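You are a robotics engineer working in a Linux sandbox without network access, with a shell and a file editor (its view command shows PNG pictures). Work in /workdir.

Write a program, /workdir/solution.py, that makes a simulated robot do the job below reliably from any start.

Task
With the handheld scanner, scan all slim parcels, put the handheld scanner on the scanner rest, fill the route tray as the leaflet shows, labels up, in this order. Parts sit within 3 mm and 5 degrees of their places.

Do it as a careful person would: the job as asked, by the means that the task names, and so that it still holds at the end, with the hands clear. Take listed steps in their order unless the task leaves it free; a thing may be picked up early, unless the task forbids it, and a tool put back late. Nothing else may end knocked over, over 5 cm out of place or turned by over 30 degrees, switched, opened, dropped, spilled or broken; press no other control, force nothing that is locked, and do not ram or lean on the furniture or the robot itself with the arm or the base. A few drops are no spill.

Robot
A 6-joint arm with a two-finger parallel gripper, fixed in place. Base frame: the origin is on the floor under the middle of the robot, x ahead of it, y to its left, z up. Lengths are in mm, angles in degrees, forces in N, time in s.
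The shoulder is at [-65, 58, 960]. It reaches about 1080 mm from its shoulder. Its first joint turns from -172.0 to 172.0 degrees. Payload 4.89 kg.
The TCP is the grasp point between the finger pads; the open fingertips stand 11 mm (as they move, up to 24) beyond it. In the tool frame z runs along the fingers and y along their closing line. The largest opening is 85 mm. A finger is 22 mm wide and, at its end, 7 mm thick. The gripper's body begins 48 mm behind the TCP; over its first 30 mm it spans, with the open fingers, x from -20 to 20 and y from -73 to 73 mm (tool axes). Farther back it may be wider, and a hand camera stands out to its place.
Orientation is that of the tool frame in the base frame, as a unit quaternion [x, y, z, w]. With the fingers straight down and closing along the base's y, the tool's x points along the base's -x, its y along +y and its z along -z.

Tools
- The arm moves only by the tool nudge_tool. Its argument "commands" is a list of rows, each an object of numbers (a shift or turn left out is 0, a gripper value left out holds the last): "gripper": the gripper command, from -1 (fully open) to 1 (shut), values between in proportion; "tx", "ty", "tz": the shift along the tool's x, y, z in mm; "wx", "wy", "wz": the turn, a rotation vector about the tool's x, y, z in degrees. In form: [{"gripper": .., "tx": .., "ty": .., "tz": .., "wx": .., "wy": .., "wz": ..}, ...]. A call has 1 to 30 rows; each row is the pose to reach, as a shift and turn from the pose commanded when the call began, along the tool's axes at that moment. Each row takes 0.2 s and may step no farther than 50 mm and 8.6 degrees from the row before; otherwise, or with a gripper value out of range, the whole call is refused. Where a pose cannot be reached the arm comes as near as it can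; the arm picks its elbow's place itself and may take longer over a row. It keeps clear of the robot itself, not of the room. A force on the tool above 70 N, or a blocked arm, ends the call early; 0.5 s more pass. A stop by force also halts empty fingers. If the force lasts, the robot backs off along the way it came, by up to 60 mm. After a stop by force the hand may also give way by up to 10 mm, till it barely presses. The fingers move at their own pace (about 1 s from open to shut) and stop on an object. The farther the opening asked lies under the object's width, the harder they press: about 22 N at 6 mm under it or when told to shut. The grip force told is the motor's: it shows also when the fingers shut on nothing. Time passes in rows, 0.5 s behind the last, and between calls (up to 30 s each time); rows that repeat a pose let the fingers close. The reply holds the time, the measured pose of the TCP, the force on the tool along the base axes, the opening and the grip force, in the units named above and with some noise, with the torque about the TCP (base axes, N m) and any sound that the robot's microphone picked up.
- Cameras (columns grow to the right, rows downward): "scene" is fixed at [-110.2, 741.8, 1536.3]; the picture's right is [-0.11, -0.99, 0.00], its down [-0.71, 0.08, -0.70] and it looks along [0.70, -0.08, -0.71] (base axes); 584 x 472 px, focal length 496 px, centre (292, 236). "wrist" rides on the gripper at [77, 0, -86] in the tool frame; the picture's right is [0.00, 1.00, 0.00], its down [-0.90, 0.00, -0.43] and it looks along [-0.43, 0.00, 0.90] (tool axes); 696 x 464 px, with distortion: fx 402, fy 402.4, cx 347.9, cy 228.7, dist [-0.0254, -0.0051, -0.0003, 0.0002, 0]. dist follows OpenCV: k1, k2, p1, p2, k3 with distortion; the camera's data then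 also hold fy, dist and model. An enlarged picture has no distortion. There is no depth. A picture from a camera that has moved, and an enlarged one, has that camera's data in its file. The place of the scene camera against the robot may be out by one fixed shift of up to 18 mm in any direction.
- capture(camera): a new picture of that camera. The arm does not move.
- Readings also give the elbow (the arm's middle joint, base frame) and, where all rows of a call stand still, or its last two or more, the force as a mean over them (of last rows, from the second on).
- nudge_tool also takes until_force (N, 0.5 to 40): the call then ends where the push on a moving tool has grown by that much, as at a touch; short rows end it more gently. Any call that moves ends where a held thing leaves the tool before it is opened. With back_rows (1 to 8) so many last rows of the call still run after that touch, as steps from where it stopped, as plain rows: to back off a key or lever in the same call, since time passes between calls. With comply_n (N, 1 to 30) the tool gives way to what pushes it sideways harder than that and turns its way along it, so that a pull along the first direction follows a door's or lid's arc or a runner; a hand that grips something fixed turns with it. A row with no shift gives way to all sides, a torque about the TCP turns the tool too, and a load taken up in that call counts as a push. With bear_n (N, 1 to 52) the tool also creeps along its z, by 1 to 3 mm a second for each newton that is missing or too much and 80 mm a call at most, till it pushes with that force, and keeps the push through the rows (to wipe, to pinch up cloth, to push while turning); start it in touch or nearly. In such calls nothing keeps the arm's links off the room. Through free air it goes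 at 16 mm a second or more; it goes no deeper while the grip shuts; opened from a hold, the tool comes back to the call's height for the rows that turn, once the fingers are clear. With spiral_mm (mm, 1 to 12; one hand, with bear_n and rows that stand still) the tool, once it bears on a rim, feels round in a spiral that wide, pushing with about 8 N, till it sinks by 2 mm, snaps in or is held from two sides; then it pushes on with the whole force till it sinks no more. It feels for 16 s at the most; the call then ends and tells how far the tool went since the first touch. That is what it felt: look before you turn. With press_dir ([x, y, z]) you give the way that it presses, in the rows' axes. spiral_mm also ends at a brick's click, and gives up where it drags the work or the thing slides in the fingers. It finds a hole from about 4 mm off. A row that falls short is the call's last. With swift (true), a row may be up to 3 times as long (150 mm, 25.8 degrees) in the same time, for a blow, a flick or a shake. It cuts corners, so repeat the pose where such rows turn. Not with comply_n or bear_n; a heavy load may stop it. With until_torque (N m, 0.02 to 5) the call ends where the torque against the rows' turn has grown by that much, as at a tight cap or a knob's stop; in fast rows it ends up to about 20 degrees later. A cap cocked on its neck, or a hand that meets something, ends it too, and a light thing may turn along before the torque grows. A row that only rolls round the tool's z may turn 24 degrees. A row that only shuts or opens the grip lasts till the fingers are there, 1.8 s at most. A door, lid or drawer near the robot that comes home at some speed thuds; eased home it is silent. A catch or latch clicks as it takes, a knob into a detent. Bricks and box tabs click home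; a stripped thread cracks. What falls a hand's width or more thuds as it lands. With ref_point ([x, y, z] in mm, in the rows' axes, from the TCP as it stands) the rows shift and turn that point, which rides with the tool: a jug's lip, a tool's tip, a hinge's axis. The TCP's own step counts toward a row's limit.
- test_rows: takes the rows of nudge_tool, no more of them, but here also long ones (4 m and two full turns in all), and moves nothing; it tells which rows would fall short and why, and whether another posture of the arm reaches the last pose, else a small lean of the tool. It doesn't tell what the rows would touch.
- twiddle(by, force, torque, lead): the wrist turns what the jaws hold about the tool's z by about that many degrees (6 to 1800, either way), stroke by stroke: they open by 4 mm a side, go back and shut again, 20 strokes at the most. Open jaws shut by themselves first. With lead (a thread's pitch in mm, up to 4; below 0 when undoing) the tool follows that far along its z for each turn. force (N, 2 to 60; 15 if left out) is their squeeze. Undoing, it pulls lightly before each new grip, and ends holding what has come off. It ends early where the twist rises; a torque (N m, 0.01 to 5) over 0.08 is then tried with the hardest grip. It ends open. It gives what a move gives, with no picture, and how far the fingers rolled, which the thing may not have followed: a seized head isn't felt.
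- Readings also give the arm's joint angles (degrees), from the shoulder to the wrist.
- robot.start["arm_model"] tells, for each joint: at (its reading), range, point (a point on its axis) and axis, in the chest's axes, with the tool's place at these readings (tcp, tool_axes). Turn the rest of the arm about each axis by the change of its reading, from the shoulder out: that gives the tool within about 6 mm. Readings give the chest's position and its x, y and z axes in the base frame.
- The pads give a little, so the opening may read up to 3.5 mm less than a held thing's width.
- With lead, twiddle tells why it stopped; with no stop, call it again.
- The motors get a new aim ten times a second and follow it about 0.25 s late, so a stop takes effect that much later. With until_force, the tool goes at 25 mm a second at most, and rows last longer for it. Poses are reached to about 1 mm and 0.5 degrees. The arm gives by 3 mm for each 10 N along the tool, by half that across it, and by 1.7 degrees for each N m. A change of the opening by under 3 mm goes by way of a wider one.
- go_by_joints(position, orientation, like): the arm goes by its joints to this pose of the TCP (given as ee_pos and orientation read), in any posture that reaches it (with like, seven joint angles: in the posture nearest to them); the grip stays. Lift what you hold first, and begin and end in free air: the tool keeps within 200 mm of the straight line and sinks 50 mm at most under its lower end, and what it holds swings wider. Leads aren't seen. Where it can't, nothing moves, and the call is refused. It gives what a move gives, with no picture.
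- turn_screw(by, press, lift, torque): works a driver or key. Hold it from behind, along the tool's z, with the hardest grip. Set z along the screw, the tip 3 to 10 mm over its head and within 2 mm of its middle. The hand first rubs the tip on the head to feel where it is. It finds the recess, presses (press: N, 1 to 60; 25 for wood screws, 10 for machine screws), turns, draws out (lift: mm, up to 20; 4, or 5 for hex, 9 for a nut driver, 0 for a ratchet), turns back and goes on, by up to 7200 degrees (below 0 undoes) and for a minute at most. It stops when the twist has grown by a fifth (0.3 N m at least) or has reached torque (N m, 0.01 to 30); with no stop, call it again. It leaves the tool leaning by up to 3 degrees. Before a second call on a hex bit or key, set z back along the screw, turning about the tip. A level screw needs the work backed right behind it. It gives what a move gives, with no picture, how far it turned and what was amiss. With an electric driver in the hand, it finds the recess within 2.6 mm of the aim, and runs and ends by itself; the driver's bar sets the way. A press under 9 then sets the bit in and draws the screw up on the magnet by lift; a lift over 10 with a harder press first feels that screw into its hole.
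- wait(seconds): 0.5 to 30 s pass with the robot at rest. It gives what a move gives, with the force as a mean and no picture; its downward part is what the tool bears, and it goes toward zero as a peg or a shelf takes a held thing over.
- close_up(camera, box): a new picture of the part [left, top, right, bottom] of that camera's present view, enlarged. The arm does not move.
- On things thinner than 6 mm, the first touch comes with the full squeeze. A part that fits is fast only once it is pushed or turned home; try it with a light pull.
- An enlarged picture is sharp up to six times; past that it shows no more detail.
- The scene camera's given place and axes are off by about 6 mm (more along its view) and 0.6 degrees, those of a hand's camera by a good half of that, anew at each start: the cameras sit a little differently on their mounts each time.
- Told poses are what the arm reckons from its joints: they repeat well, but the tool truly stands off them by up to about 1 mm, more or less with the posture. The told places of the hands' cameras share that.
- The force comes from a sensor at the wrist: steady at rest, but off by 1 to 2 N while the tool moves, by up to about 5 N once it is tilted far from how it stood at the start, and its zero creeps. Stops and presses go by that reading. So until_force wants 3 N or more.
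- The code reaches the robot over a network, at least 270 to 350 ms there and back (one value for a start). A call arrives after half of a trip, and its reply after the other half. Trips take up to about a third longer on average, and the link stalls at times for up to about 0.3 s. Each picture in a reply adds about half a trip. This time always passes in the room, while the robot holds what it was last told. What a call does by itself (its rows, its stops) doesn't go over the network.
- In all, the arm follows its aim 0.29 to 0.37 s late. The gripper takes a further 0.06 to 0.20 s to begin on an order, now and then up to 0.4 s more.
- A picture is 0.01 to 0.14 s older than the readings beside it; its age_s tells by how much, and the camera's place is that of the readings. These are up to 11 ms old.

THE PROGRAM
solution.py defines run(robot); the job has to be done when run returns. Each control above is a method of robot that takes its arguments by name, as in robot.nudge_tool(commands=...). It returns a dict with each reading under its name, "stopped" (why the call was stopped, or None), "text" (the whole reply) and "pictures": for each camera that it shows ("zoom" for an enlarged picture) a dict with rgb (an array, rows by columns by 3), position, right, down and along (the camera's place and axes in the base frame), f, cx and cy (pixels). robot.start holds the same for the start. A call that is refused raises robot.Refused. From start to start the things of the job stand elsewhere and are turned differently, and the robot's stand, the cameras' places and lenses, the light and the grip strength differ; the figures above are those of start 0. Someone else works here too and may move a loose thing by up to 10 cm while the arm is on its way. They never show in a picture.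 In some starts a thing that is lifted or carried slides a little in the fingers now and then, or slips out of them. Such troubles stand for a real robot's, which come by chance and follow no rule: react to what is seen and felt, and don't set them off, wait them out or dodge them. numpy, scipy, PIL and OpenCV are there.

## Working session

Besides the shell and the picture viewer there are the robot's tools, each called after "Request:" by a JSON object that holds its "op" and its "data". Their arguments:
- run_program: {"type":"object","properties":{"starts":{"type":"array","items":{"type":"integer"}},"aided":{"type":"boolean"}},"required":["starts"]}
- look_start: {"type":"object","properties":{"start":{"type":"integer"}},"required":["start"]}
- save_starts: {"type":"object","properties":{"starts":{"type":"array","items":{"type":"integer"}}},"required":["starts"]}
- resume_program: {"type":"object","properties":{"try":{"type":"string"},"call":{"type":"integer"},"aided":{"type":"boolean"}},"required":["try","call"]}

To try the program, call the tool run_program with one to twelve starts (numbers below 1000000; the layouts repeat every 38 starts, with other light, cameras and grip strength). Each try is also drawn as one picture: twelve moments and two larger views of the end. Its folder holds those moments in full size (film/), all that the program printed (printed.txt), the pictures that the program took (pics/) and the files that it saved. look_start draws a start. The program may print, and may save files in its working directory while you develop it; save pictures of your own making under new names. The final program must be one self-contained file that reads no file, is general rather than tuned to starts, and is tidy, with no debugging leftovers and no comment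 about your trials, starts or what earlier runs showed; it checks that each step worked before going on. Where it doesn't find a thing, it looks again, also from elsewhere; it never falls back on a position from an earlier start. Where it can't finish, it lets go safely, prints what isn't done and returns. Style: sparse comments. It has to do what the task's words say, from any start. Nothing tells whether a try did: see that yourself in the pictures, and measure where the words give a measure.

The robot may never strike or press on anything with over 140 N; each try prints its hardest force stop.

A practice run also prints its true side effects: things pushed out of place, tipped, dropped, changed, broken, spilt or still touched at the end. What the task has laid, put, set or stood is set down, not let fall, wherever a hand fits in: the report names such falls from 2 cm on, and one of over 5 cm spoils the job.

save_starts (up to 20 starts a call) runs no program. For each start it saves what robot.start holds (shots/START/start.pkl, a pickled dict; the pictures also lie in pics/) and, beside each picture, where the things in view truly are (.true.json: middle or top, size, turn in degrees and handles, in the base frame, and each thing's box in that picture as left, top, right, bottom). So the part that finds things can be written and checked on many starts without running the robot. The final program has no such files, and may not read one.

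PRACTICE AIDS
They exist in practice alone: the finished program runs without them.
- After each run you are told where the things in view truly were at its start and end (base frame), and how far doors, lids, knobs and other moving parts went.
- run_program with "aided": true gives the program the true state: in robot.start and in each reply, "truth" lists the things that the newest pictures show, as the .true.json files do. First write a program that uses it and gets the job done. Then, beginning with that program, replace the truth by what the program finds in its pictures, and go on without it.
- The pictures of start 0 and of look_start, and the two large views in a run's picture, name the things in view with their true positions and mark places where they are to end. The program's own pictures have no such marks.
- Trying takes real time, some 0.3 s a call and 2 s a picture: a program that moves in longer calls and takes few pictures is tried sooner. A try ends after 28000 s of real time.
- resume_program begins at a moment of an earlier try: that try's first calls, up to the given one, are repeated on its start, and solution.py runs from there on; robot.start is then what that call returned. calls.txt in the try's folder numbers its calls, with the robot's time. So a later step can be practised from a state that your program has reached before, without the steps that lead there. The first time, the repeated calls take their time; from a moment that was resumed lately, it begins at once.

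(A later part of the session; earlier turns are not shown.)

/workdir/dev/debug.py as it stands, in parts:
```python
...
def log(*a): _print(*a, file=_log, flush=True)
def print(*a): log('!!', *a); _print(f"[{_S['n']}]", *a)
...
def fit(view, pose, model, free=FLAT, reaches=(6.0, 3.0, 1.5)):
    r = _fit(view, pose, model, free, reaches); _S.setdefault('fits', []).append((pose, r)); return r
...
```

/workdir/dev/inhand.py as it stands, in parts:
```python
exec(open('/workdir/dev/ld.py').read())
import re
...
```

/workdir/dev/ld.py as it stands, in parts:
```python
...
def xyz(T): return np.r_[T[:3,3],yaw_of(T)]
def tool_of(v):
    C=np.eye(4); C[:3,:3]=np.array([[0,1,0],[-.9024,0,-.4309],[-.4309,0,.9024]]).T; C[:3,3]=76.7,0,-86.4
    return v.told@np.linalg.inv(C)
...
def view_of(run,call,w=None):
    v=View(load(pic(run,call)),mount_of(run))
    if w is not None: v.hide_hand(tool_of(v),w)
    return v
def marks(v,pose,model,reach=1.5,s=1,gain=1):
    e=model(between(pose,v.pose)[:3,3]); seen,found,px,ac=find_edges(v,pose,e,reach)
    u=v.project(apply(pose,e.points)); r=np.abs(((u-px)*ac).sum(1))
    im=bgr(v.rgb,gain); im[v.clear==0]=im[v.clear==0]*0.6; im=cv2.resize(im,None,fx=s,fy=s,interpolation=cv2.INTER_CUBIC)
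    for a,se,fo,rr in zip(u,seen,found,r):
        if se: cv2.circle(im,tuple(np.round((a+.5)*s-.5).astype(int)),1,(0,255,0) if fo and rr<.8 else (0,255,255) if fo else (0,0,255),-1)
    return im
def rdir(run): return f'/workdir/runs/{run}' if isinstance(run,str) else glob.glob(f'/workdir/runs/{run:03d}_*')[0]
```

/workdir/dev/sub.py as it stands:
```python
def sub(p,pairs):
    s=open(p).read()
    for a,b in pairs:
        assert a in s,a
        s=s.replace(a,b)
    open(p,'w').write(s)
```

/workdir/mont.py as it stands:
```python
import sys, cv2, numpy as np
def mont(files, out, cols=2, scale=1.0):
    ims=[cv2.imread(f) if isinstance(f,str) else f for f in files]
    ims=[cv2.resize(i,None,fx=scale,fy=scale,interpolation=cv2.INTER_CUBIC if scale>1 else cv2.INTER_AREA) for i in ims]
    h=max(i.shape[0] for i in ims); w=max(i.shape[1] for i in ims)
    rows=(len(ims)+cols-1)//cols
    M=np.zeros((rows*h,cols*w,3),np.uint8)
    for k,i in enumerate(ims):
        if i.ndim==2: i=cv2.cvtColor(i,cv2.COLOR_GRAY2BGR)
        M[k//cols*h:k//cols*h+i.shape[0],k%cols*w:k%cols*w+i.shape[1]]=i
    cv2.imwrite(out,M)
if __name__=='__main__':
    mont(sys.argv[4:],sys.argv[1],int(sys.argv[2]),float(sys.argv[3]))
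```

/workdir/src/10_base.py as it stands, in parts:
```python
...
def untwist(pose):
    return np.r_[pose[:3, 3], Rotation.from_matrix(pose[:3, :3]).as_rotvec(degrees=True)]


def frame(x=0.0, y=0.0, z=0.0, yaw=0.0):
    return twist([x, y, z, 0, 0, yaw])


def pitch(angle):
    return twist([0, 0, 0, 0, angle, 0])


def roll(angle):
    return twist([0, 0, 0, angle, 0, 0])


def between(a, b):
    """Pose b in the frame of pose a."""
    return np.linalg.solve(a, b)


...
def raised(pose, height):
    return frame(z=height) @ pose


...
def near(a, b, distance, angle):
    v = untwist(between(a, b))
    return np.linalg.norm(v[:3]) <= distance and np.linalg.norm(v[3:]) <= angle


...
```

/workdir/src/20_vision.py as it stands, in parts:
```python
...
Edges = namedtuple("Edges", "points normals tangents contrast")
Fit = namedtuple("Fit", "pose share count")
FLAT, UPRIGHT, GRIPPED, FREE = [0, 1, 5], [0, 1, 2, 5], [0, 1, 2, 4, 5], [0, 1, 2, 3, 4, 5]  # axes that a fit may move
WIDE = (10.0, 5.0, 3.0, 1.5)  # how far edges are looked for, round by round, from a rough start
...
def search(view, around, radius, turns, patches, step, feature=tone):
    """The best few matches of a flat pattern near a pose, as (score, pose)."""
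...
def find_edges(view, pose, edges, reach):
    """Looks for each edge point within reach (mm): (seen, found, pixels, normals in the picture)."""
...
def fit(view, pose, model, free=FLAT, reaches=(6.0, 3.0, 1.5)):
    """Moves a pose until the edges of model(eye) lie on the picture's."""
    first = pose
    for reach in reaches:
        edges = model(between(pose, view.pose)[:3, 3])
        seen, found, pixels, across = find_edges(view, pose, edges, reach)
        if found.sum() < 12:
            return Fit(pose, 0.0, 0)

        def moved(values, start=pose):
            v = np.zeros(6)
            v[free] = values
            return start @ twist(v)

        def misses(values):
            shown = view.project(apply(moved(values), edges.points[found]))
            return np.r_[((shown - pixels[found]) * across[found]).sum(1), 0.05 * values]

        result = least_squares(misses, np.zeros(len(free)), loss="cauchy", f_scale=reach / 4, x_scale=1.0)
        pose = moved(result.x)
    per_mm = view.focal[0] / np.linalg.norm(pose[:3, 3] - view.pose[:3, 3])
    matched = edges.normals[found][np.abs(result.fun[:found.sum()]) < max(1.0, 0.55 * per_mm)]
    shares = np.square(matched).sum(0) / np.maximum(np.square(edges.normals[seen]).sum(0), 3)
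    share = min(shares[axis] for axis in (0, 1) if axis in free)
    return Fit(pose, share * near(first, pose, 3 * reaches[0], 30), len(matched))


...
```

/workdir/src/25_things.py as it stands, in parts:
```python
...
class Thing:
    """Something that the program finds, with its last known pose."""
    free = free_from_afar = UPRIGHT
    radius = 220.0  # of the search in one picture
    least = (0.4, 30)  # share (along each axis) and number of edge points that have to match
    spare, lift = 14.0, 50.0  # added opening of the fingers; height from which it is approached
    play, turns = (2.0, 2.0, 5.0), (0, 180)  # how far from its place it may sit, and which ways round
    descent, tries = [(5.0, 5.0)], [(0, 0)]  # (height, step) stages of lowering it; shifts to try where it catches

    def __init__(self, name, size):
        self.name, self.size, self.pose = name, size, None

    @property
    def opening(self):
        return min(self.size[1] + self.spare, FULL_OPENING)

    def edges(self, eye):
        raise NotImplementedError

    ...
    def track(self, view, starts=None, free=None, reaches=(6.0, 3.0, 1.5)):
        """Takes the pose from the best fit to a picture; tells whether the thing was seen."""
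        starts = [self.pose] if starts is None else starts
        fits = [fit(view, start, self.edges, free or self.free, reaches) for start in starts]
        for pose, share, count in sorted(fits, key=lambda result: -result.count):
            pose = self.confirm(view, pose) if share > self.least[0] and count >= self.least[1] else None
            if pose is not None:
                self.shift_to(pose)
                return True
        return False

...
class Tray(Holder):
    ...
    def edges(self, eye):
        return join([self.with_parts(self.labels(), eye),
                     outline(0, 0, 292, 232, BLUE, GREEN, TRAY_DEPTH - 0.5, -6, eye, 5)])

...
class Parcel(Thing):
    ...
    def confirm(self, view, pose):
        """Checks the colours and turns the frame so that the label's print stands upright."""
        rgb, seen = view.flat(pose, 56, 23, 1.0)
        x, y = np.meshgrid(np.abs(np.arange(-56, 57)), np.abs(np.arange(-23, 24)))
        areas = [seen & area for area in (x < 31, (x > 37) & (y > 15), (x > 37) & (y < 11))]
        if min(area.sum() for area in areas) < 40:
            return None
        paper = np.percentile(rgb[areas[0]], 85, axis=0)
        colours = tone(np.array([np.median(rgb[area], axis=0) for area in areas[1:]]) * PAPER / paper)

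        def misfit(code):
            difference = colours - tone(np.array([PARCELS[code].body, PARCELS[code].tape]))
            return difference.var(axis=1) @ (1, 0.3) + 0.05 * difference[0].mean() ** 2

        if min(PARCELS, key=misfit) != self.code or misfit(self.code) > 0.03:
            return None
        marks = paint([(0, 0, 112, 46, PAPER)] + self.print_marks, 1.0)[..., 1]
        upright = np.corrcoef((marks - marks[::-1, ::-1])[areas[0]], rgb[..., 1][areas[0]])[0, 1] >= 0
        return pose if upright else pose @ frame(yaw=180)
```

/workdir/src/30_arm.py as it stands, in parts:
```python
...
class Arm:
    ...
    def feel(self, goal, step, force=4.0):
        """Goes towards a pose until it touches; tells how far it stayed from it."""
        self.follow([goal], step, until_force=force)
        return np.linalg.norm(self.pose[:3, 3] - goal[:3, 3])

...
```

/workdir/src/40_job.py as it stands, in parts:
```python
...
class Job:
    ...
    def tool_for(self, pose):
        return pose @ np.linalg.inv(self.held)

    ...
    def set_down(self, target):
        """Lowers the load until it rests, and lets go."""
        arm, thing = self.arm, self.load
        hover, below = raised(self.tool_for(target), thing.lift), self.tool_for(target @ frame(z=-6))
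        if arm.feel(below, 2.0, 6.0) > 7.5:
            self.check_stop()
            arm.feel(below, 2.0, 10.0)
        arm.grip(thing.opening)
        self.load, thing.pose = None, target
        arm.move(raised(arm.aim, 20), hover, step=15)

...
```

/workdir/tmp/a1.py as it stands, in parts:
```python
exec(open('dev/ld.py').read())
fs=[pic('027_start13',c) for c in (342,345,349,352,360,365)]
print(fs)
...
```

View /workdir/tmp/m1.png

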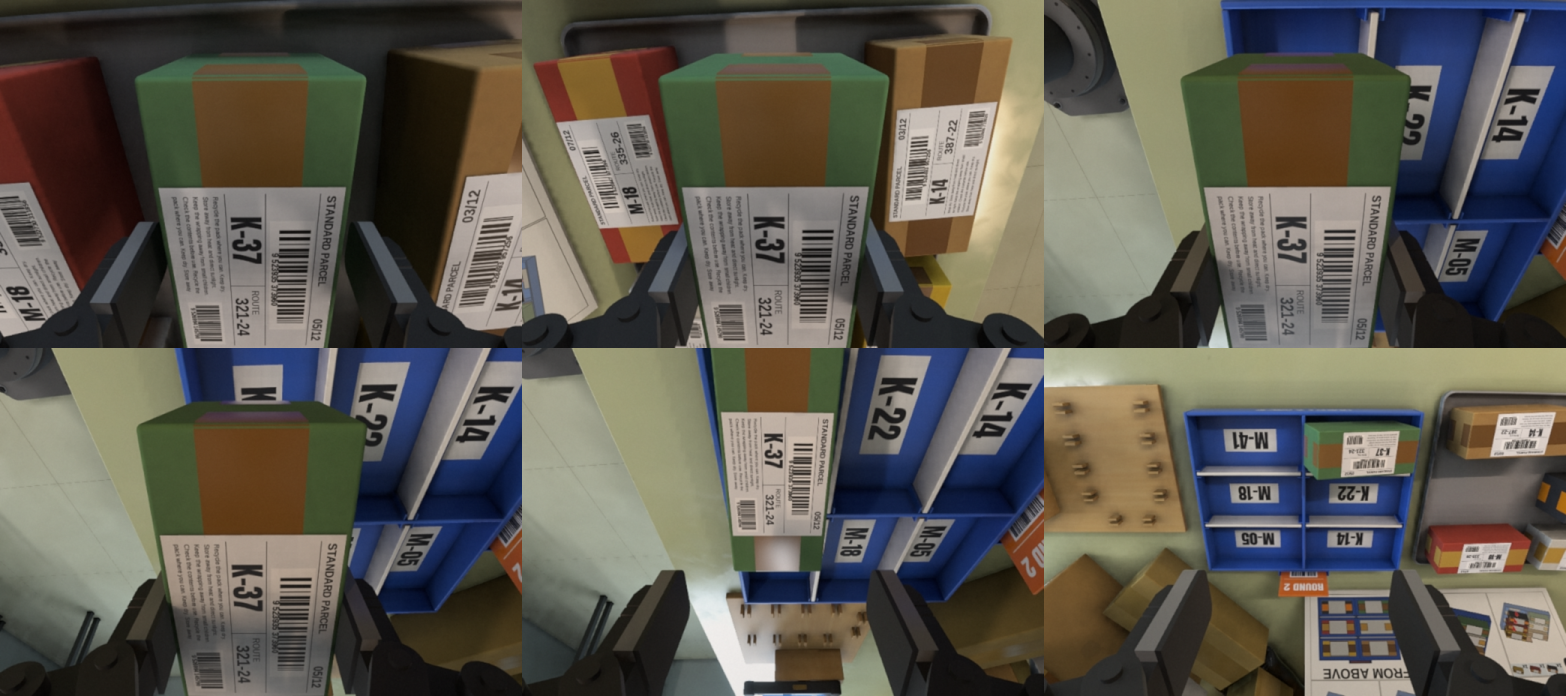

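```bash
cd /workdir && cat dev/inhand.py; cat > tmp/a2.py <<'E'
exec(open('dev/ld.py').read())
run='027_start13'
v=view_of(run,342,67.7); p=Parcel('K-37'); p.pose=frame(414.61,659.1,817.04,129.31)
held=between(tool_of(v),p.pose)
for c in (345,349,352):
    v=view_of(run,c,53.3); P=tool_of(v)@held
    print(c)
    for down,angle in product((0,5,10),(0,-6,6,-12,12)):
        r=fit(v,raised(P,-down)@pitch(angle),p.edges,GRIPPED)
        e=p.edges(between(r.pose,v.pose)[:3,3]); seen,found,_,_=find_edges(v,r.pose,e,1.5)
        print('  ',down,angle,untwist(between(P,r.pose)),round(r.share,2),r.count,seen.sum())
E
python3 tmp/a2.py
```

```text
exec(open('/workdir/dev/ld.py').read())
import re
for D in sorted(glob.glob('/workdir/runs/02[46]_*')):
    r=D.split('/')[-1]; w=None; last=None
    for l in open(D+'/log.txt'):
        m=re.search(r'shut w=([\d.]+)',l)
        if m: w=float(m[1])
        m=re.search(r'\[(\d+)\] track parcel (\S+) (ok|FAIL) d=\[(.*?)\] share=(\S+) n=(\d+) at \[(.*?)\]',l)
        if not m: continue
        c=int(m[1]); at=[float(x) for x in m[7].split()]
        if m[2] not in sys.argv[1:] : continue
        held=at[2]>850
        p=Parcel(m[2]); v=view_of(r,c,w if held else p.size[1]+14)
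        if np.linalg.norm(v.pose[:3,3]-at[:3])>260: continue
        f=fit(v,frame(*at),p.edges,GRIPPED if held else UPRIGHT); g=fit(v,f.pose,p.edges,FREE)
        print(r,c,m[2],'held' if held else 'rest',w if held else '','old',m[5],'new %.2f'%f.share,f.count,'z %.1f'%f.pose[2,3],'| free %.2f'%g.share,g.count,untwist(between(frame(*xyz(f.pose)),g.pose)))
345
   0 0 [ 0.34  0.35 -0.68 -0.   -0.28 -0.04] 1.0 59 59
   0 -6 [ 0.34  0.35 -0.68  0.   -0.28 -0.04] 1.0 59 59
   0 6 [ 0.67  0.35 -3.    0.01  2.6  -0.05] 0.59 51 83
   0 -12 [ 0.34  0.35 -0.67  0.01 -0.28 -0.04] 1.0 59 59
   0 12 [ 1.06  2.17 -6.36  0.23  6.59  2.03] 0.39 46 94
   5 0 [ 0.67  0.34 -3.   -0.01  2.6  -0.06] 0.59 51 83
   5 -6 [ 0.34  0.35 -0.68  0.   -0.28 -0.04] 1.0 59 59
   5 6 [ 1.    0.55 -5.46  0.01  5.49  0.16] 0.64 61 91
   5 -12 [ 0.34  0.35 -0.68  0.   -0.28 -0.04] 1.0 59 59
   5 12 [ 1.35  1.9  -8.73  0.19  9.21  1.77] 0.48 50 102
   10 0 [ 0.92  0.41 -4.7  -0.01  4.57  0.01] 0.56 55 89
   10 -6 [-8.65  0.36 -0.68  0.   -0.29 -0.03] 0.14 33 87
   10 6 [ 1.27  1.68 -9.37  0.12 10.27  1.56] 0.52 54 103
   10 -12 [-10.25   0.36  -0.69   0.    -0.25  -0.04] 0.25 33 87
   10 12 [  1.95   1.88 -11.56   0.17  11.52   1.58] 0.47 57 103
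349
   0 0 [ 0.33  0.36 -0.68  0.   -0.28 -0.04] 1.0 59 59
   0 -6 [ 0.33  0.36 -0.68  0.   -0.28 -0.04] 1.0 59 59
   0 6 [ 0.73  1.18 -3.22  0.04  2.71  0.9 ] 0.66 64 84
   0 -12 [ 0.33  0.36 -0.68  0.01 -0.28 -0.04] 1.0 59 59
   0 12 [ 1.11  1.93 -5.53  0.15  5.23  1.7 ] 0.58 55 89
   5 0 [ 0.68  0.34 -3.03 -0.01  2.59 -0.07] 0.62 53 83
   5 -6 [ 0.33  0.36 -0.68  0.   -0.28 -0.04] 1.0 59 59
   5 6 [ 1.01  0.44 -5.5   0.    5.46  0.06] 0.64 62 91
   5 -12 [-8.67  0.37 -0.69  0.   -0.31 -0.03] 0.16 35 87
   5 12 [ 1.38  1.86 -8.83  0.18  9.16  1.69] 0.43 47 102
   10 0 [-13.26   0.37  -0.7    0.    -0.28  -0.03] 0.09 24 90
   10 -6 [-8.66  0.37 -0.68  0.   -0.28 -0.03] 0.16 35 87
   10 6 [ 1.39  1.83 -8.84  0.09  9.15  1.67] 0.4 45 102
   10 -12 [-10.1    0.37  -0.68   0.    -0.22  -0.05] 0.2 34 86
   10 12 [  1.99   2.32 -12.85   0.23  13.     2.08] 0.39 49 104
352
   0 0 [ 0.32  0.36 -0.69 -0.   -0.23 -0.03] 1.0 59 59
   0 -6 [ 0.32  0.36 -0.69  0.   -0.23 -0.03] 1.0 59 59
   0 6 [ 0.78  1.19 -3.29  0.04  2.69  0.92] 0.61 62 85
   0 -12 [ 0.32  0.36 -0.69  0.01 -0.22 -0.03] 1.0 59 59
   0 12 [ 0.92  0.39 -4.74 -0.1   4.59 -0.03] 0.6 57 89
   5 0 [ 0.68  0.33 -3.01 -0.02  2.56 -0.08] 0.59 51 83
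   5 -6 [ 0.32  0.36 -0.69  0.   -0.23 -0.03] 1.0 59 59
   5 6 [ 0.99  0.51 -5.47  0.01  5.49  0.11] 0.57 58 91
   5 -12 [-10.16   0.37  -0.69   0.    -0.19  -0.06] 0.18 32 87
   5 12 [ 1.42  1.77 -8.88  0.17  9.16  1.57] 0.43 48 102
   10 0 [-7.24 -1.28 -5.1  -0.02  5.15 -2.09] 0.25 34 99
   10 -6 [-10.17   0.37  -0.7    0.    -0.23  -0.05] 0.18 32 87
   10 6 [-6.02  2.05 -5.82  0.12  6.84  2.22] 0.16 32 100
   10 -12 [-10.16   0.37  -0.71   0.    -0.23  -0.05] 0.18 32 87
   10 12 [  2.43   2.44 -13.38   0.23  12.71   2.08] 0.32 46 104
```

```bash
cd /workdir && cat dev/sub.py && cat > tmp/e1.py <<'E'
exec(open('/workdir/dev/sub.py').read())
sub('src/20_vision.py',[
('Fit = namedtuple("Fit", "pose share count")','Fit = namedtuple("Fit", "pose share count score")'),
('return Fit(pose, 0.0, 0)','return Fit(pose, 0.0, 0, -np.inf)'),
('return Fit(pose, share * near(first, pose, 3 * reaches[0], 30), len(matched))',
 'return Fit(pose, share * near(first, pose, 3 * reaches[0], 30), len(matched), 2 * len(matched) - seen.sum())'),
])
sub('src/25_things.py',[
('''        starts = [self.pose] if starts is None else starts
        fits = [fit(view, start, self.edges, free or self.free, reaches) for start in starts]
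        for pose, share, count in sorted(fits, key=lambda result: -result.count):
''','''        starts, free = [self.pose] if starts is None else starts, free or self.free
        fits = [fit(view, start, self.edges, free, reaches) for start in starts]
        best = max(fits, key=lambda result: result.score)
        if free == UPRIGHT and best.share < 0.8:
            fits += [fit(view, best.pose @ lean, self.edges, FREE, WIDE) for lean in self.leans]
        for pose, share, count, _ in sorted(fits, key=lambda result: -result.score):
'''),
('''    descent, tries = [(5.0, 5.0)], [(0, 0)]  # (height, step) stages of lowering it; shifts to try where it catches
''','''    descent, tries = [(5.0, 5.0)], [(0, 0)]  # (height, step) stages of lowering it; shifts to try where it catches
    leans = [pitch(0), pitch(12), pitch(-12), roll(15), roll(-15)]  # tried where it does not seem to lie level
'''),
('''        upright = np.corrcoef((marks - marks[::-1, ::-1])[areas[0]], rgb[..., 1][areas[0]])[0, 1] >= 0
''','''        green = rgb[..., 1][areas[0]]
        upright = (marks - marks[::-1, ::-1])[areas[0]] @ (green - green.mean()) >= 0
'''),
])
sub('src/40_job.py',[
('''        hover, below = raised(self.tool_for(target), thing.lift), self.tool_for(target @ frame(z=-6))
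        if arm.feel(below, 2.0, 6.0) > 7.5:
''','''        hover, below = raised(self.tool_for(target), thing.lift), self.tool_for(target @ frame(z=-30))
        if arm.feel(below, 2.0, 6.0) > 31.5:
'''),
])
E
python3 tmp/e1.py; cat > tmp/a3.py <<'E'
exec(open('dev/ld.py').read())
import re
run='027_start13'
for l in open(rdir(run)+'/log.txt'):
    m=re.search(r'\[(\d+)\] track parcel (K-37|K-14) (ok|FAIL) d=\[(.*?)\] share=(\S+) n=(\d+) at \[(.*?)\]',l)
    if not m or int(m[1])<359: continue
    at=[float(x) for x in m[7].split()]
    if at[2]>850 or float(m[5])>0.9: continue
    p=Parcel(m[2]); v=view_of(run,int(m[1]),p.size[1]+14); p.pose=frame(*at)
    t=time.time(); ok=p.track(v); r=fit(v,p.pose,p.edges,FREE)
    print(m[1],m[2],m[5],ok,xyz(p.pose),untwist(between(frame(*xyz(p.pose)),p.pose))[3:5],'%.2f'%r.share,r.count,'%.2fs'%(time.time()-t))
E
python3 tmp/a3.py
```

```text
def sub(p,pairs):
    s=open(p).read()
    for a,b in pairs:
        assert a in s,a
        s=s.replace(a,b)
    open(p,'w').write(s)
360 K-37 0.51 True [483.59 479.19 831.63 -49.27] [  0.02 -14.51] 0.85 114 0.28s
363 K-37 0.38 True [483.12 479.35 831.52 -49.28] [ -0.05 -14.73] 0.94 123 0.23s
367 K-37 0.43 True [481.83 478.63 834.12 -49.35] [ -0.5  -14.18] 0.99 127 0.14s
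370 K-37 0.41 True [483.32 479.51 831.68 -49.24] [  0.13 -14.73] 0.96 125 0.18s
375 K-37 0.39 True [483.53 479.38 831.65 -49.25] [  0.04 -14.47] 1.00 78 0.22s
380 K-37 0.43 True [482.18 479.07 833.09 -49.16] [ -0.4 -13.9] 1.00 128 0.13s
383 K-37 0.50 True [483.1  479.38 831.85 -49.24] [  0.24 -14.78] 0.98 126 0.16s
388 K-37 0.49 True [483.36 479.25 831.71 -49.27] [  0.12 -14.53] 1.00 78 0.23s
407 K-37 0.45 True [484.58 478.38 834.08 -46.15] [ -0.57 -14.54] 1.00 128 0.14s
410 K-37 0.50 True [486.13 479.27 831.92 -46.08] [  0.22 -15.24] 0.96 125 0.17s
415 K-37 0.51 True [486.01 478.98 831.95 -46.1 ] [  0.04 -14.98] 1.00 74 0.22s
440 K-37 0.48 True [484.56 477.38 833.51 -45.08] [ -0.39 -14.59] 1.00 128 0.13s
443 K-37 0.52 True [485.24 477.98 832.16 -45.14] [  0.01 -15.29] 0.98 126 0.16s
448 K-37 0.49 True [485.48 477.57 832.04 -45.09] [  0.15 -15.04] 1.00 74 0.23s
461 K-37 0.36 True [484.58 477.35 831.9  -47.1 ] [  0.04 -15.07] 0.83 114 0.21s
465 K-37 0.41 True [483.44 477.12 833.61 -47.09] [ -0.33 -14.57] 1.00 128 0.14s
468 K-37 0.48 True [484.05 477.25 832.06 -47.05] [  0.15 -15.26] 0.98 126 0.19s
473 K-37 0.48 True [484.45 477.19 831.79 -47.1 ] [ -0.04 -14.96] 1.00 78 0.20s
486 K-37 0.44 True [482.79 478.46 831.63 -47.9 ] [  0.2  -14.79] 0.90 120 0.17s
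488 K-37 0.40 True [482.7  478.39 831.75 -47.91] [  0.02 -14.92] 0.95 124 0.25s
535 K-14 0.74 True [349.78 602.31 812.47 -45.72] [ 0. -0.] 0.74 106 0.13s
564 K-14 0.45 True [599.87 577.44 828.52 131.1 ] [  0.19 -14.88] 1.00 122 0.23s
569 K-14 0.41 True [598.63 576.24 830.46 131.03] [  0.1  -14.46] 1.00 128 0.13s
572 K-14 0.48 True [599.95 576.97 828.44 131.1 ] [  0.27 -14.92] 0.92 121 0.17s
574 K-14 0.45 True [599.93 577.17 828.46 131.16] [  0.48 -15.02] 0.92 121 0.17s
579 K-14 0.39 True [600.07 577.14 828.2  130.96] [ -0.16 -14.64] 0.95 77 0.31s
585 K-14 0.76 False [540.55 528.55 810.09 -48.5 ] [ 0. -0.] 0.74 106 0.16s
587 K-14 0.76 False [540.57 528.19 810.65 -48.43] [ 0. -0.] 0.74 106 0.15s
598 K-14 0.36 True [598.65 576.35 830.14 130.97] [  0.09 -14.4 ] 1.00 128 0.14s
600 K-14 0.76 False [541.02 528.1  810.68 -48.55] [ 0. -0.] 0.87 117 0.15s
611 K-14 0.36 True [598.36 576.66 830.64 131.04] [  0.05 -14.57] 1.00 128 0.13s
613 K-14 0.76 False [540.9  528.03 810.56 -48.56] [ 0. -0.] 0.74 106 0.15s
624 K-14 0.39 True [598.74 576.21 830.17 130.98] [  0.09 -14.46] 1.00 128 0.13s
626 K-14 0.76 False [540.59 528.32 810.33 -48.55] [ 0. -0.] 0.80 111 0.15s
634 K-14 0.36 True [598.51 576.43 830.08 131.03] [  0.16 -14.52] 1.00 128 0.14s
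636 K-14 0.76 False [540.66 528.22 811.09 -48.51] [ 0. -0.] 0.82 113 0.15s
638 K-14 0.00 False [249.87 715.27 811.45 -51.78] [ 0. -0.] 1.00 110 0.03s
640 K-14 0.45 True [598.06 575.15 830.25 131.12] [  0.21 -14.64] 1.00 119 0.14s
643 K-14 0.40 True [600.08 577.24 828.26 131.11] [  0.28 -15.03] 0.93 122 0.17s
646 K-14 0.49 True [600.31 577.   828.27 131.03] [  0.02 -14.82] 0.92 121 0.16s
651 K-14 0.36 True [600.03 577.27 828.14 131.03] [  0.04 -14.72] 0.96 71 0.25s
657 K-14 0.34 True [598.5  576.29 830.25 130.9 ] [  0.14 -14.33] 1.00 128 0.14s
659 K-14 0.76 False [540.71 528.29 810.96 -48.59] [ 0. -0.] 0.74 106 0.15s
663 K-14 0.32 True [598.36 575.25 830.34 131.13] [  0.14 -14.63] 1.00 119 0.14s
665 K-14 0.00 False [249.45 714.08 812.49 -51.7 ] [ 0. -0.] 0.99 127 0.03s
667 K-14 0.39 True [599.39 575.51 830.34 131.11] [  0.25 -14.69] 1.00 128 0.16s
671 K-14 0.00 False [704.92 261.94 848.35 -54.19] [ 0. -0.] 0.31 45 0.21s
676 K-14 0.50 True [598.72 585.29 820.86 129.33] [ -1.71 -13.02] 1.00 52 0.15s
680 K-14 0.43 True [600.2  577.28 828.36 131.05] [  0.17 -14.91] 0.90 120 0.19s
683 K-14 0.41 True [600.19 580.09 820.68 127.57] [-6.12 -4.92] 0.63 53 0.39s
698 K-14 0.18 True [599.67 576.02 810.76 -52.72] [-6.43 11.04] 0.52 71 0.30s
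703 K-14 0.76 False [540.61 528.39 810.28 -48.66] [ 0. -0.] 0.80 111 0.15s
705 K-14 0.40 True [605.48 589.94 802.24 -46.23] [ 0. -0.] 0.00 96 0.15s
709 K-14 0.36 True [604.7  579.   797.3  132.13] [ -4.64 -22.15] 0.63 91 0.32s
714 K-14 0.41 True [599.34 578.36 830.38 -49.7 ] [ -0.38 -14.36] 1.00 128 0.15s
717 K-14 0.48 True [600.72 579.13 827.97 -49.75] [ -0.16 -14.94] 0.92 121 0.17s
719 K-14 0.56 True [600.59 579.19 828.35 -49.67] [  0.05 -14.88] 0.92 121 0.17s
724 K-14 0.42 True [600.95 578.82 827.94 -49.72] [ -0.24 -14.68] 1.00 78 0.27s
739 K-14 0.51 True [598.91 580.45 827.71 -46.1 ] [ -0.16 -14.73] 0.85 115 0.19s
742 K-14 0.57 True [598.82 580.45 827.84 -46.04] [  0.16 -14.92] 0.88 118 0.20s
747 K-14 0.44 True [598.74 580.38 827.83 -46.05] [ -0.03 -14.46] 1.00 70 0.22s
761 K-14 0.46 True [598.9  580.29 827.84 -46.95] [  0.03 -14.6 ] 0.81 112 0.21s
764 K-14 0.52 True [598.87 580.41 827.87 -46.92] [ -0.02 -14.66] 0.88 118 0.20s
769 K-14 0.45 True [598.83 580.15 827.68 -46.96] [ -0.04 -14.4 ] 1.00 73 0.26s
780 K-14 0.48 True [596.91 581.3  827.7  -50.83] [  0.1  -14.43] 0.85 115 0.18s
```

```bash
cd /workdir && for r in 027_start0 027_start12 027_start8 027_start9 027_start11 ; do grep -h "track parcel" runs/$r/log.txt | awk -v r=$r '{ if (match($0,/share=[0-9.]+/)) { s=substr($0,RSTART+6,RLENGTH-6)+0; if (s<0.8 && s>0.2) print r, $0 } }' | sed 's/  */ /g' | cut -c1-140; done; for r in 027_start0 027_start12 027_start8 027_start9 027_start11 027_start13; do grep -h "track scanner" runs/$r/log.txt | awk -v r=$r '{ if (match($0,/share=[0-9.]+/)) { s=substr($0,RSTART+6,RLENGTH-6)+0; if (s<0.8) print r, $0 } }' | sed 's/  */ /g' | cut -c1-140; done | head -20
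```

```text
027_start0 [334] track parcel K-37 ok d=[ 0.06 0.02 -0.1 0. -0.12 0.04] share=0.68 n=67 at [521.7 580.33 889.57 -48.59]
027_start0 [342] track parcel K-37 ok d=[-0.43 0.1 0.83 0. -0. 0.2 ] share=0.76 n=108 at [520.5 582.61 818.83 -48.3 ]
027_start0 [353] track parcel K-22 ok d=[ 0.08 -0.34 -1.4 -0.01 0.28 0.2 ] share=0.74 n=139 at [414.15 934.59 877.97 -50.61]
027_start0 [357] track parcel K-22 ok d=[ 0.16 0.08 -0.26 -0. 0.13 0.07] share=0.74 n=133 at [576.85 632.02 879.04 131.66]
027_start0 [369] track parcel K-14 ok d=[ 0.63 0.63 -3.47 0. -0. 0.17] share=0.74 n=106 at [385.49 707.09 812.44 -45.51]
027_start0 [372] track parcel K-14 ok d=[ 0.36 -0.02 0. 0. -0. -0.01] share=0.68 n=92 at [385.72 706.82 812.44 -45.52]
027_start0 [375] track parcel K-14 ok d=[ 0.53 -0.05 -0.34 -0. -0.42 -0.1 ] share=0.70 n=69 at [385.14 706.3 883.7 -45.51]
027_start0 [378] track parcel K-14 ok d=[-0.01 -0. 0.02 0. 0. 0.01] share=0.68 n=68 at [635.61 680.56 886.14 -48.7 ]
027_start0 [386] track parcel K-14 ok d=[-0.83 -0.65 1.36 0. -0. -0.06] share=0.74 n=106 at [634.66 682.21 815.36 -48.59]
027_start0 [441] track parcel M-05 ok d=[-0.35 0.46 0. 0. -0. 0.02] share=0.68 n=90 at [285.53 821.55 809.02 -51.45]
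027_start0 [444] track parcel M-05 ok d=[ 0.52 -0.05 -0.98 -0.01 -0.18 0.04] share=0.68 n=70 at [285.97 819.62 880.21 -51.52]
027_start0 [448] track parcel M-05 ok d=[ 0.01 -0.02 -0.04 0. 0.02 0.01] share=0.70 n=69 at [729.39 573.58 881.46 -48.34]
027_start12 [326] track parcel K-37 ok d=[ 0.04 -0.26 0. 0. -0. -0.06] share=0.68 n=92 at [467.53 707.74 816.48 -60.34]
027_start12 [329] track parcel K-37 ok d=[ 0.43 -0.01 -0.74 -0. -0.04 -0.01] share=0.68 n=66 at [468.18 707.66 887.98 -60.27]
027_start12 [332] track parcel K-37 ok d=[-0.02 -0.01 0.02 -0. 0.01 -0. ] share=0.68 n=66 at [557.51 547.69 889.69 -49. ]
027_start12 [340] track parcel K-37 ok d=[-0.17 -0.21 0.38 0. -0. 0.01] share=0.74 n=106 at [557.3 546.71 818.38 -48.68]
027_start12 [351] track parcel K-22 ok d=[ 0.21 -0.25 0.31 -0.02 0.24 0.21] share=0.71 n=102 at [450.87 899.68 878.64 -50.69]
027_start12 [355] track parcel K-22 ok d=[ 0. -0.04 -0.24 0. -0.95 -0.09] share=0.72 n=110 at [616.45 596.66 880.84 131.35]
027_start12 [366] track parcel K-22 ok d=[-0.15 -0.04 0.42 0. 0. -0.12] share=0.78 n=162 at [616.66 596.16 808.68 131.37]
027_start12 [376] track parcel K-22 ok d=[ 0.04 -0.12 -0.1 0. 0.02 -0.08] share=0.71 n=106 at [614.33 597.55 879.89 -48.58]
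027_start12 [400] track parcel K-14 ok d=[ 0.01 0.01 -0.06 -0. 0.06 -0.02] share=0.77 n=72 at [672.21 646.88 886.14 -48.58]
027_start12 [406] track parcel K-14 ok d=[-0.68 0.82 0.24 0. -0. -0.33] share=0.75 n=107 at [672.34 647.86 814.24 -49.11]
027_start12 [422] track parcel M-41 ok d=[ 0.01 0.02 -0.03 -0. -0.01 0. ] share=0.68 n=74 at [652.67 438.34 887.31 -48.83]
027_start12 [432] track parcel M-05 FAIL d=[ 4.37 -4.54 11.87 0. -0. 0.18] share=0.75 n=104 at [557.56 546.4 819.87 -48.49]
027_start12 [439] track parcel M-05 FAIL d=[ 4.49 -3.82 11.88 0. -0. 0.18] share=0.72 n=102 at [557.58 546.46 819.88 -48.56]
027_start12 [474] track parcel M-05 ok d=[-0.06 0.09 0. 0. -0. -0.01] share=0.77 n=103 at [321.96 786.16 808.28 -51.82]
027_start12 [477] track parcel M-05 ok d=[ 0.05 -0.05 -0.3 -0. -0.08 -0.05] share=0.68 n=82 at [322.52 786.31 879.31 -51.81]
027_start8 [347] track parcel K-37 ok d=[ 0.02 0.01 -0.04 0. -0.01 0.03] share=0.73 n=69 at [484.64 546.45 890.54 -48.88]
027_start8 [355] track parcel K-37 ok d=[ 0.57 -0.24 0.75 0. -0. 0.23] share=0.76 n=100 at [486.32 545.57 818.75 -48.39]
027_start8 [380] track parcel K-14 ok d=[-0.05 0.56 -1.9 0. -0. -0.02] share=0.74 n=99 at [349.82 671.71 812.66 -45.65]
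027_start8 [388] track parcel K-14 ok d=[ 0.36 -0.52 -0.74 -0. 0.1 0.09] share=0.78 n=78 at [349.05 670.78 884.38 -45.71]
027_start8 [391] track parcel K-14 ok d=[ 0.02 0. -0.02 0. -0.02 0. ] share=0.78 n=76 at [599.25 647.09 886.6 -48.36]
027_start8 [399] track parcel K-14 ok d=[ 0.39 0.11 0.97 0. -0. 0.27] share=0.74 n=101 at [600.53 646.49 814.97 -48.36]
027_start8 [413] track parcel M-41 ok d=[-0.02 0. 0.03 0. -0.02 0. ] share=0.68 n=74 at [581.73 437.64 887.8 -48.79]
027_start8 [452] track parcel M-05 ok d=[ 0.09 0.16 0. 0. -0. -0. ] share=0.75 n=104 at [249.74 786.09 808.85 -51.6 ]
027_start8 [455] track parcel M-05 ok d=[ 0.41 -0.53 -0.62 -0. -0.1 0.01] share=0.67 n=84 at [249.28 785.28 880.23 -51.34]
027_start8 [459] track parcel M-05 ok d=[ 0.01 0. -0.04 -0. 0.01 0. ] share=0.75 n=89 at [694.28 538.72 881.52 -48.71]
027_start9 [338] track parcel K-37 ok d=[-0.01 0.04 -0.02 0. -0.01 0.03] share=0.70 n=69 at [485.97 548.16 889.88 -48.56]
027_start9 [346] track parcel K-37 ok d=[-0.04 0.29 0.43 0. -0. 0.21] share=0.74 n=106 at [486.82 547.06 818.43 -48.53]
027_start9 [371] track parcel K-14 ok d=[ 0.16 0.59 -2.08 0. -0. 0.05] share=0.74 n=106 at [350.55 672.49 812.83 -45.8 ]
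027_start9 [375] track parcel K-14 ok d=[-0.24 0.38 0. 0. -0. 0.17] share=0.79 n=99 at [350.66 672.93 812.83 -45.63]
027_start9 [378] track parcel K-14 ok d=[ 0.22 0.13 -0.78 -0. -0.17 -0.12] share=0.71 n=77 at [351.47 672.27 883.25 -45.78]
027_start9 [381] track parcel K-14 ok d=[-0.01 -0. 0.01 -0. 0.01 0. ] share=0.71 n=76 at [599.08 647.69 885.99 -48.82]
027_start9 [389] track parcel K-14 ok d=[-0.12 0.05 0.75 0. -0. -0.03] share=0.77 n=109 at [600.92 647.26 814.75 -48.87]
027_start9 [405] track parcel M-41 ok d=[ 0.01 0.01 -0.07 -0. 0.08 0. ] share=0.73 n=83 at [580.54 437.76 888.4 -48.92]
027_start9 [442] track parcel M-05 ok d=[-0.25 0.2 0. 0. -0. -0.04] share=0.75 n=104 at [250.3 787.04 808.48 -51.8 ]
027_start9 [445] track parcel M-05 ok d=[ 0.04 0.15 -0.58 0. 0.02 -0.19] share=0.67 n=84 at [249.87 786.57 879.73 -52.19]
027_start0 [27] track scanner ok d=[-0.66 0.39 0. 0. 0. -0.17] share=0.72 n=69 at [881.32 234.93 830.03 48.14]
```

```bash
cd /workdir && cat > tmp/a4.py <<'E'
exec(open('dev/ld.py').read())
run='027_start13'
p=Parcel('K-14'); v=view_of(run,535,68); p.pose=frame(349.78,602.31,812.47,-45.72); p.track(v)
a=marks(v,p.pose,p.edges)
import re
run='027_start12'
l=[l for l in open(rdir(run)+'/log.txt') if '[428] track parcel M-41' in l][0]; print(l)
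at=[float(x) for x in re.search(r'at \[(.*?)\]',l)[1].split()]
p=Parcel('M-41'); v=view_of(run,428,67); p.pose=frame(*at); print(p.track(v))
b=marks(v,p.pose,p.edges)
cv2.imwrite('tmp/m1.png',np.hstack([a,b]))
E
python3 tmp/a4.py; ./lg 027_start12 415 440
```

```text
    [428] track parcel M-41 FAIL d=[-0.16  0.14  0.62  0.   -0.   -0.02] share=1.00 n=124 at [653.02 438.74 816.62 -48.68]

False
 [415] track parcel M-41 ok d=[-0.26 -0.12 0. 0. 0. -0. ] share=1.00 n=112 at [386.74 842.85 814.6 134.19]
 [416] shut w=52.8 f=41.0
 [418] track parcel M-41 ok d=[ 0.01 -0.16 -0.47 0. 0.13 0.02] share=1.00 n=88 at [386.14 843.18 885.97 134.18]
 [421] feel step 5.0 left [-0.05 -0.01 -0.49] F=[-0.1 0.3 -1.4] w=52.8
 [422] track parcel M-41 ok d=[ 0.01 0.02 -0.03 -0. -0.01 0. ] share=0.68 n=74 at [652.67 438.34 887.31 -48.83]
 [422] track route tray ok d=[-0.12 0.04 0. 0. -0. 0.05] share=0.88 n=176 at [662.39 542.69 756. -48.73]
 [424] feel step 5.0 left [0.22 0.09 0.18] F=[-0.3 0. -1.5] w=52.8
 [425 t=910] STOP row 6: touch F=[-0.1 0. 0.9] at [652.9 439.3 813.3] w=52.8
 [425] feel step 2.0 left [ 0.72 -0.01 6.28] F=[-0.1 0. 0.9] w=52.8
 [428] track route tray ok d=[ 0.02 0.16 0. 0. -0. 0.07] share=0.79 n=401 at [662.53 542.78 756. -48.66]
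 [428] track parcel M-41 FAIL d=[-0.16 0.14 0.62 0. -0. -0.02] share=1.00 n=124 at [653.02 438.74 816.62 -48.68]
!! parcel M-41: it is not seen in its place
 [430] track route tray ok d=[-0.4 -5.88 0. 0. -0. -0.01] share=0.96 n=982 at [662.35 543.16 756. -48.67]
 [432] track parcel M-41 ok d=[ 0.15 -0.79 4.68 0. -0. 0.02] share=1.00 n=124 at [652.34 438.28 818.68 -48.65]
 [432] track parcel M-18 ok d=[ 2.04 -0.01 0.71 0. -0. 0.13] share=1.00 n=60 at [551.67 783.28 812.65 -46.74]
 [432] track parcel M-05 FAIL d=[ 4.37 -4.54 11.87 0. -0. 0.18] share=0.75 n=104 at [557.56 546.4 819.87 -48.49]
 [432 t=924] choose: parcel M-41 grip [-0. 0. -3.45] z [ 0. 0. -1.] x -1.0 place [ 72. -76. 60. 0. 0. 0.]
 [435] track route tray ok d=[-0.33 0.04 0. 0. -0. -0.17] share=0.62 n=289 at [662.16 543.44 756. -48.83]
 [435] track parcel M-41 FAIL d=[ 0.6 1.05 -2.26 0. -0. 0.17] share=1.00 n=124 at [653.04 438.81 816.42 -48.65]
 [437] track route tray ok d=[ 0.12 -6.02 0. 0. -0. 0.09] share=0.92 n=957 at [662.23 543.34 756. -48.74]
 [439] track parcel M-41 ok d=[ 0.21 -3.85 4.77 0. -0. 0.11] share=1.00 n=124 at [652.34 438.4 818.77 -48.62]
 [439] track parcel M-18 ok d=[-0.14 0.16 -0.11 0. -0. -0.07] share=1.00 n=59 at [551.69 783.49 812.55 -46.81]
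 [439] track parcel M-05 FAIL d=[ 4.49 -3.82 11.88 0. -0. 0.18] share=0.72 n=102 at [557.58 546.46 819.88 -48.56]
 [439 t=944] choose: parcel M-41 grip [-0. 0. -3.45] z [ 0. 0. -1.] x -1.0 place [ 72. -76. 60. 0. 0. 0.]
```

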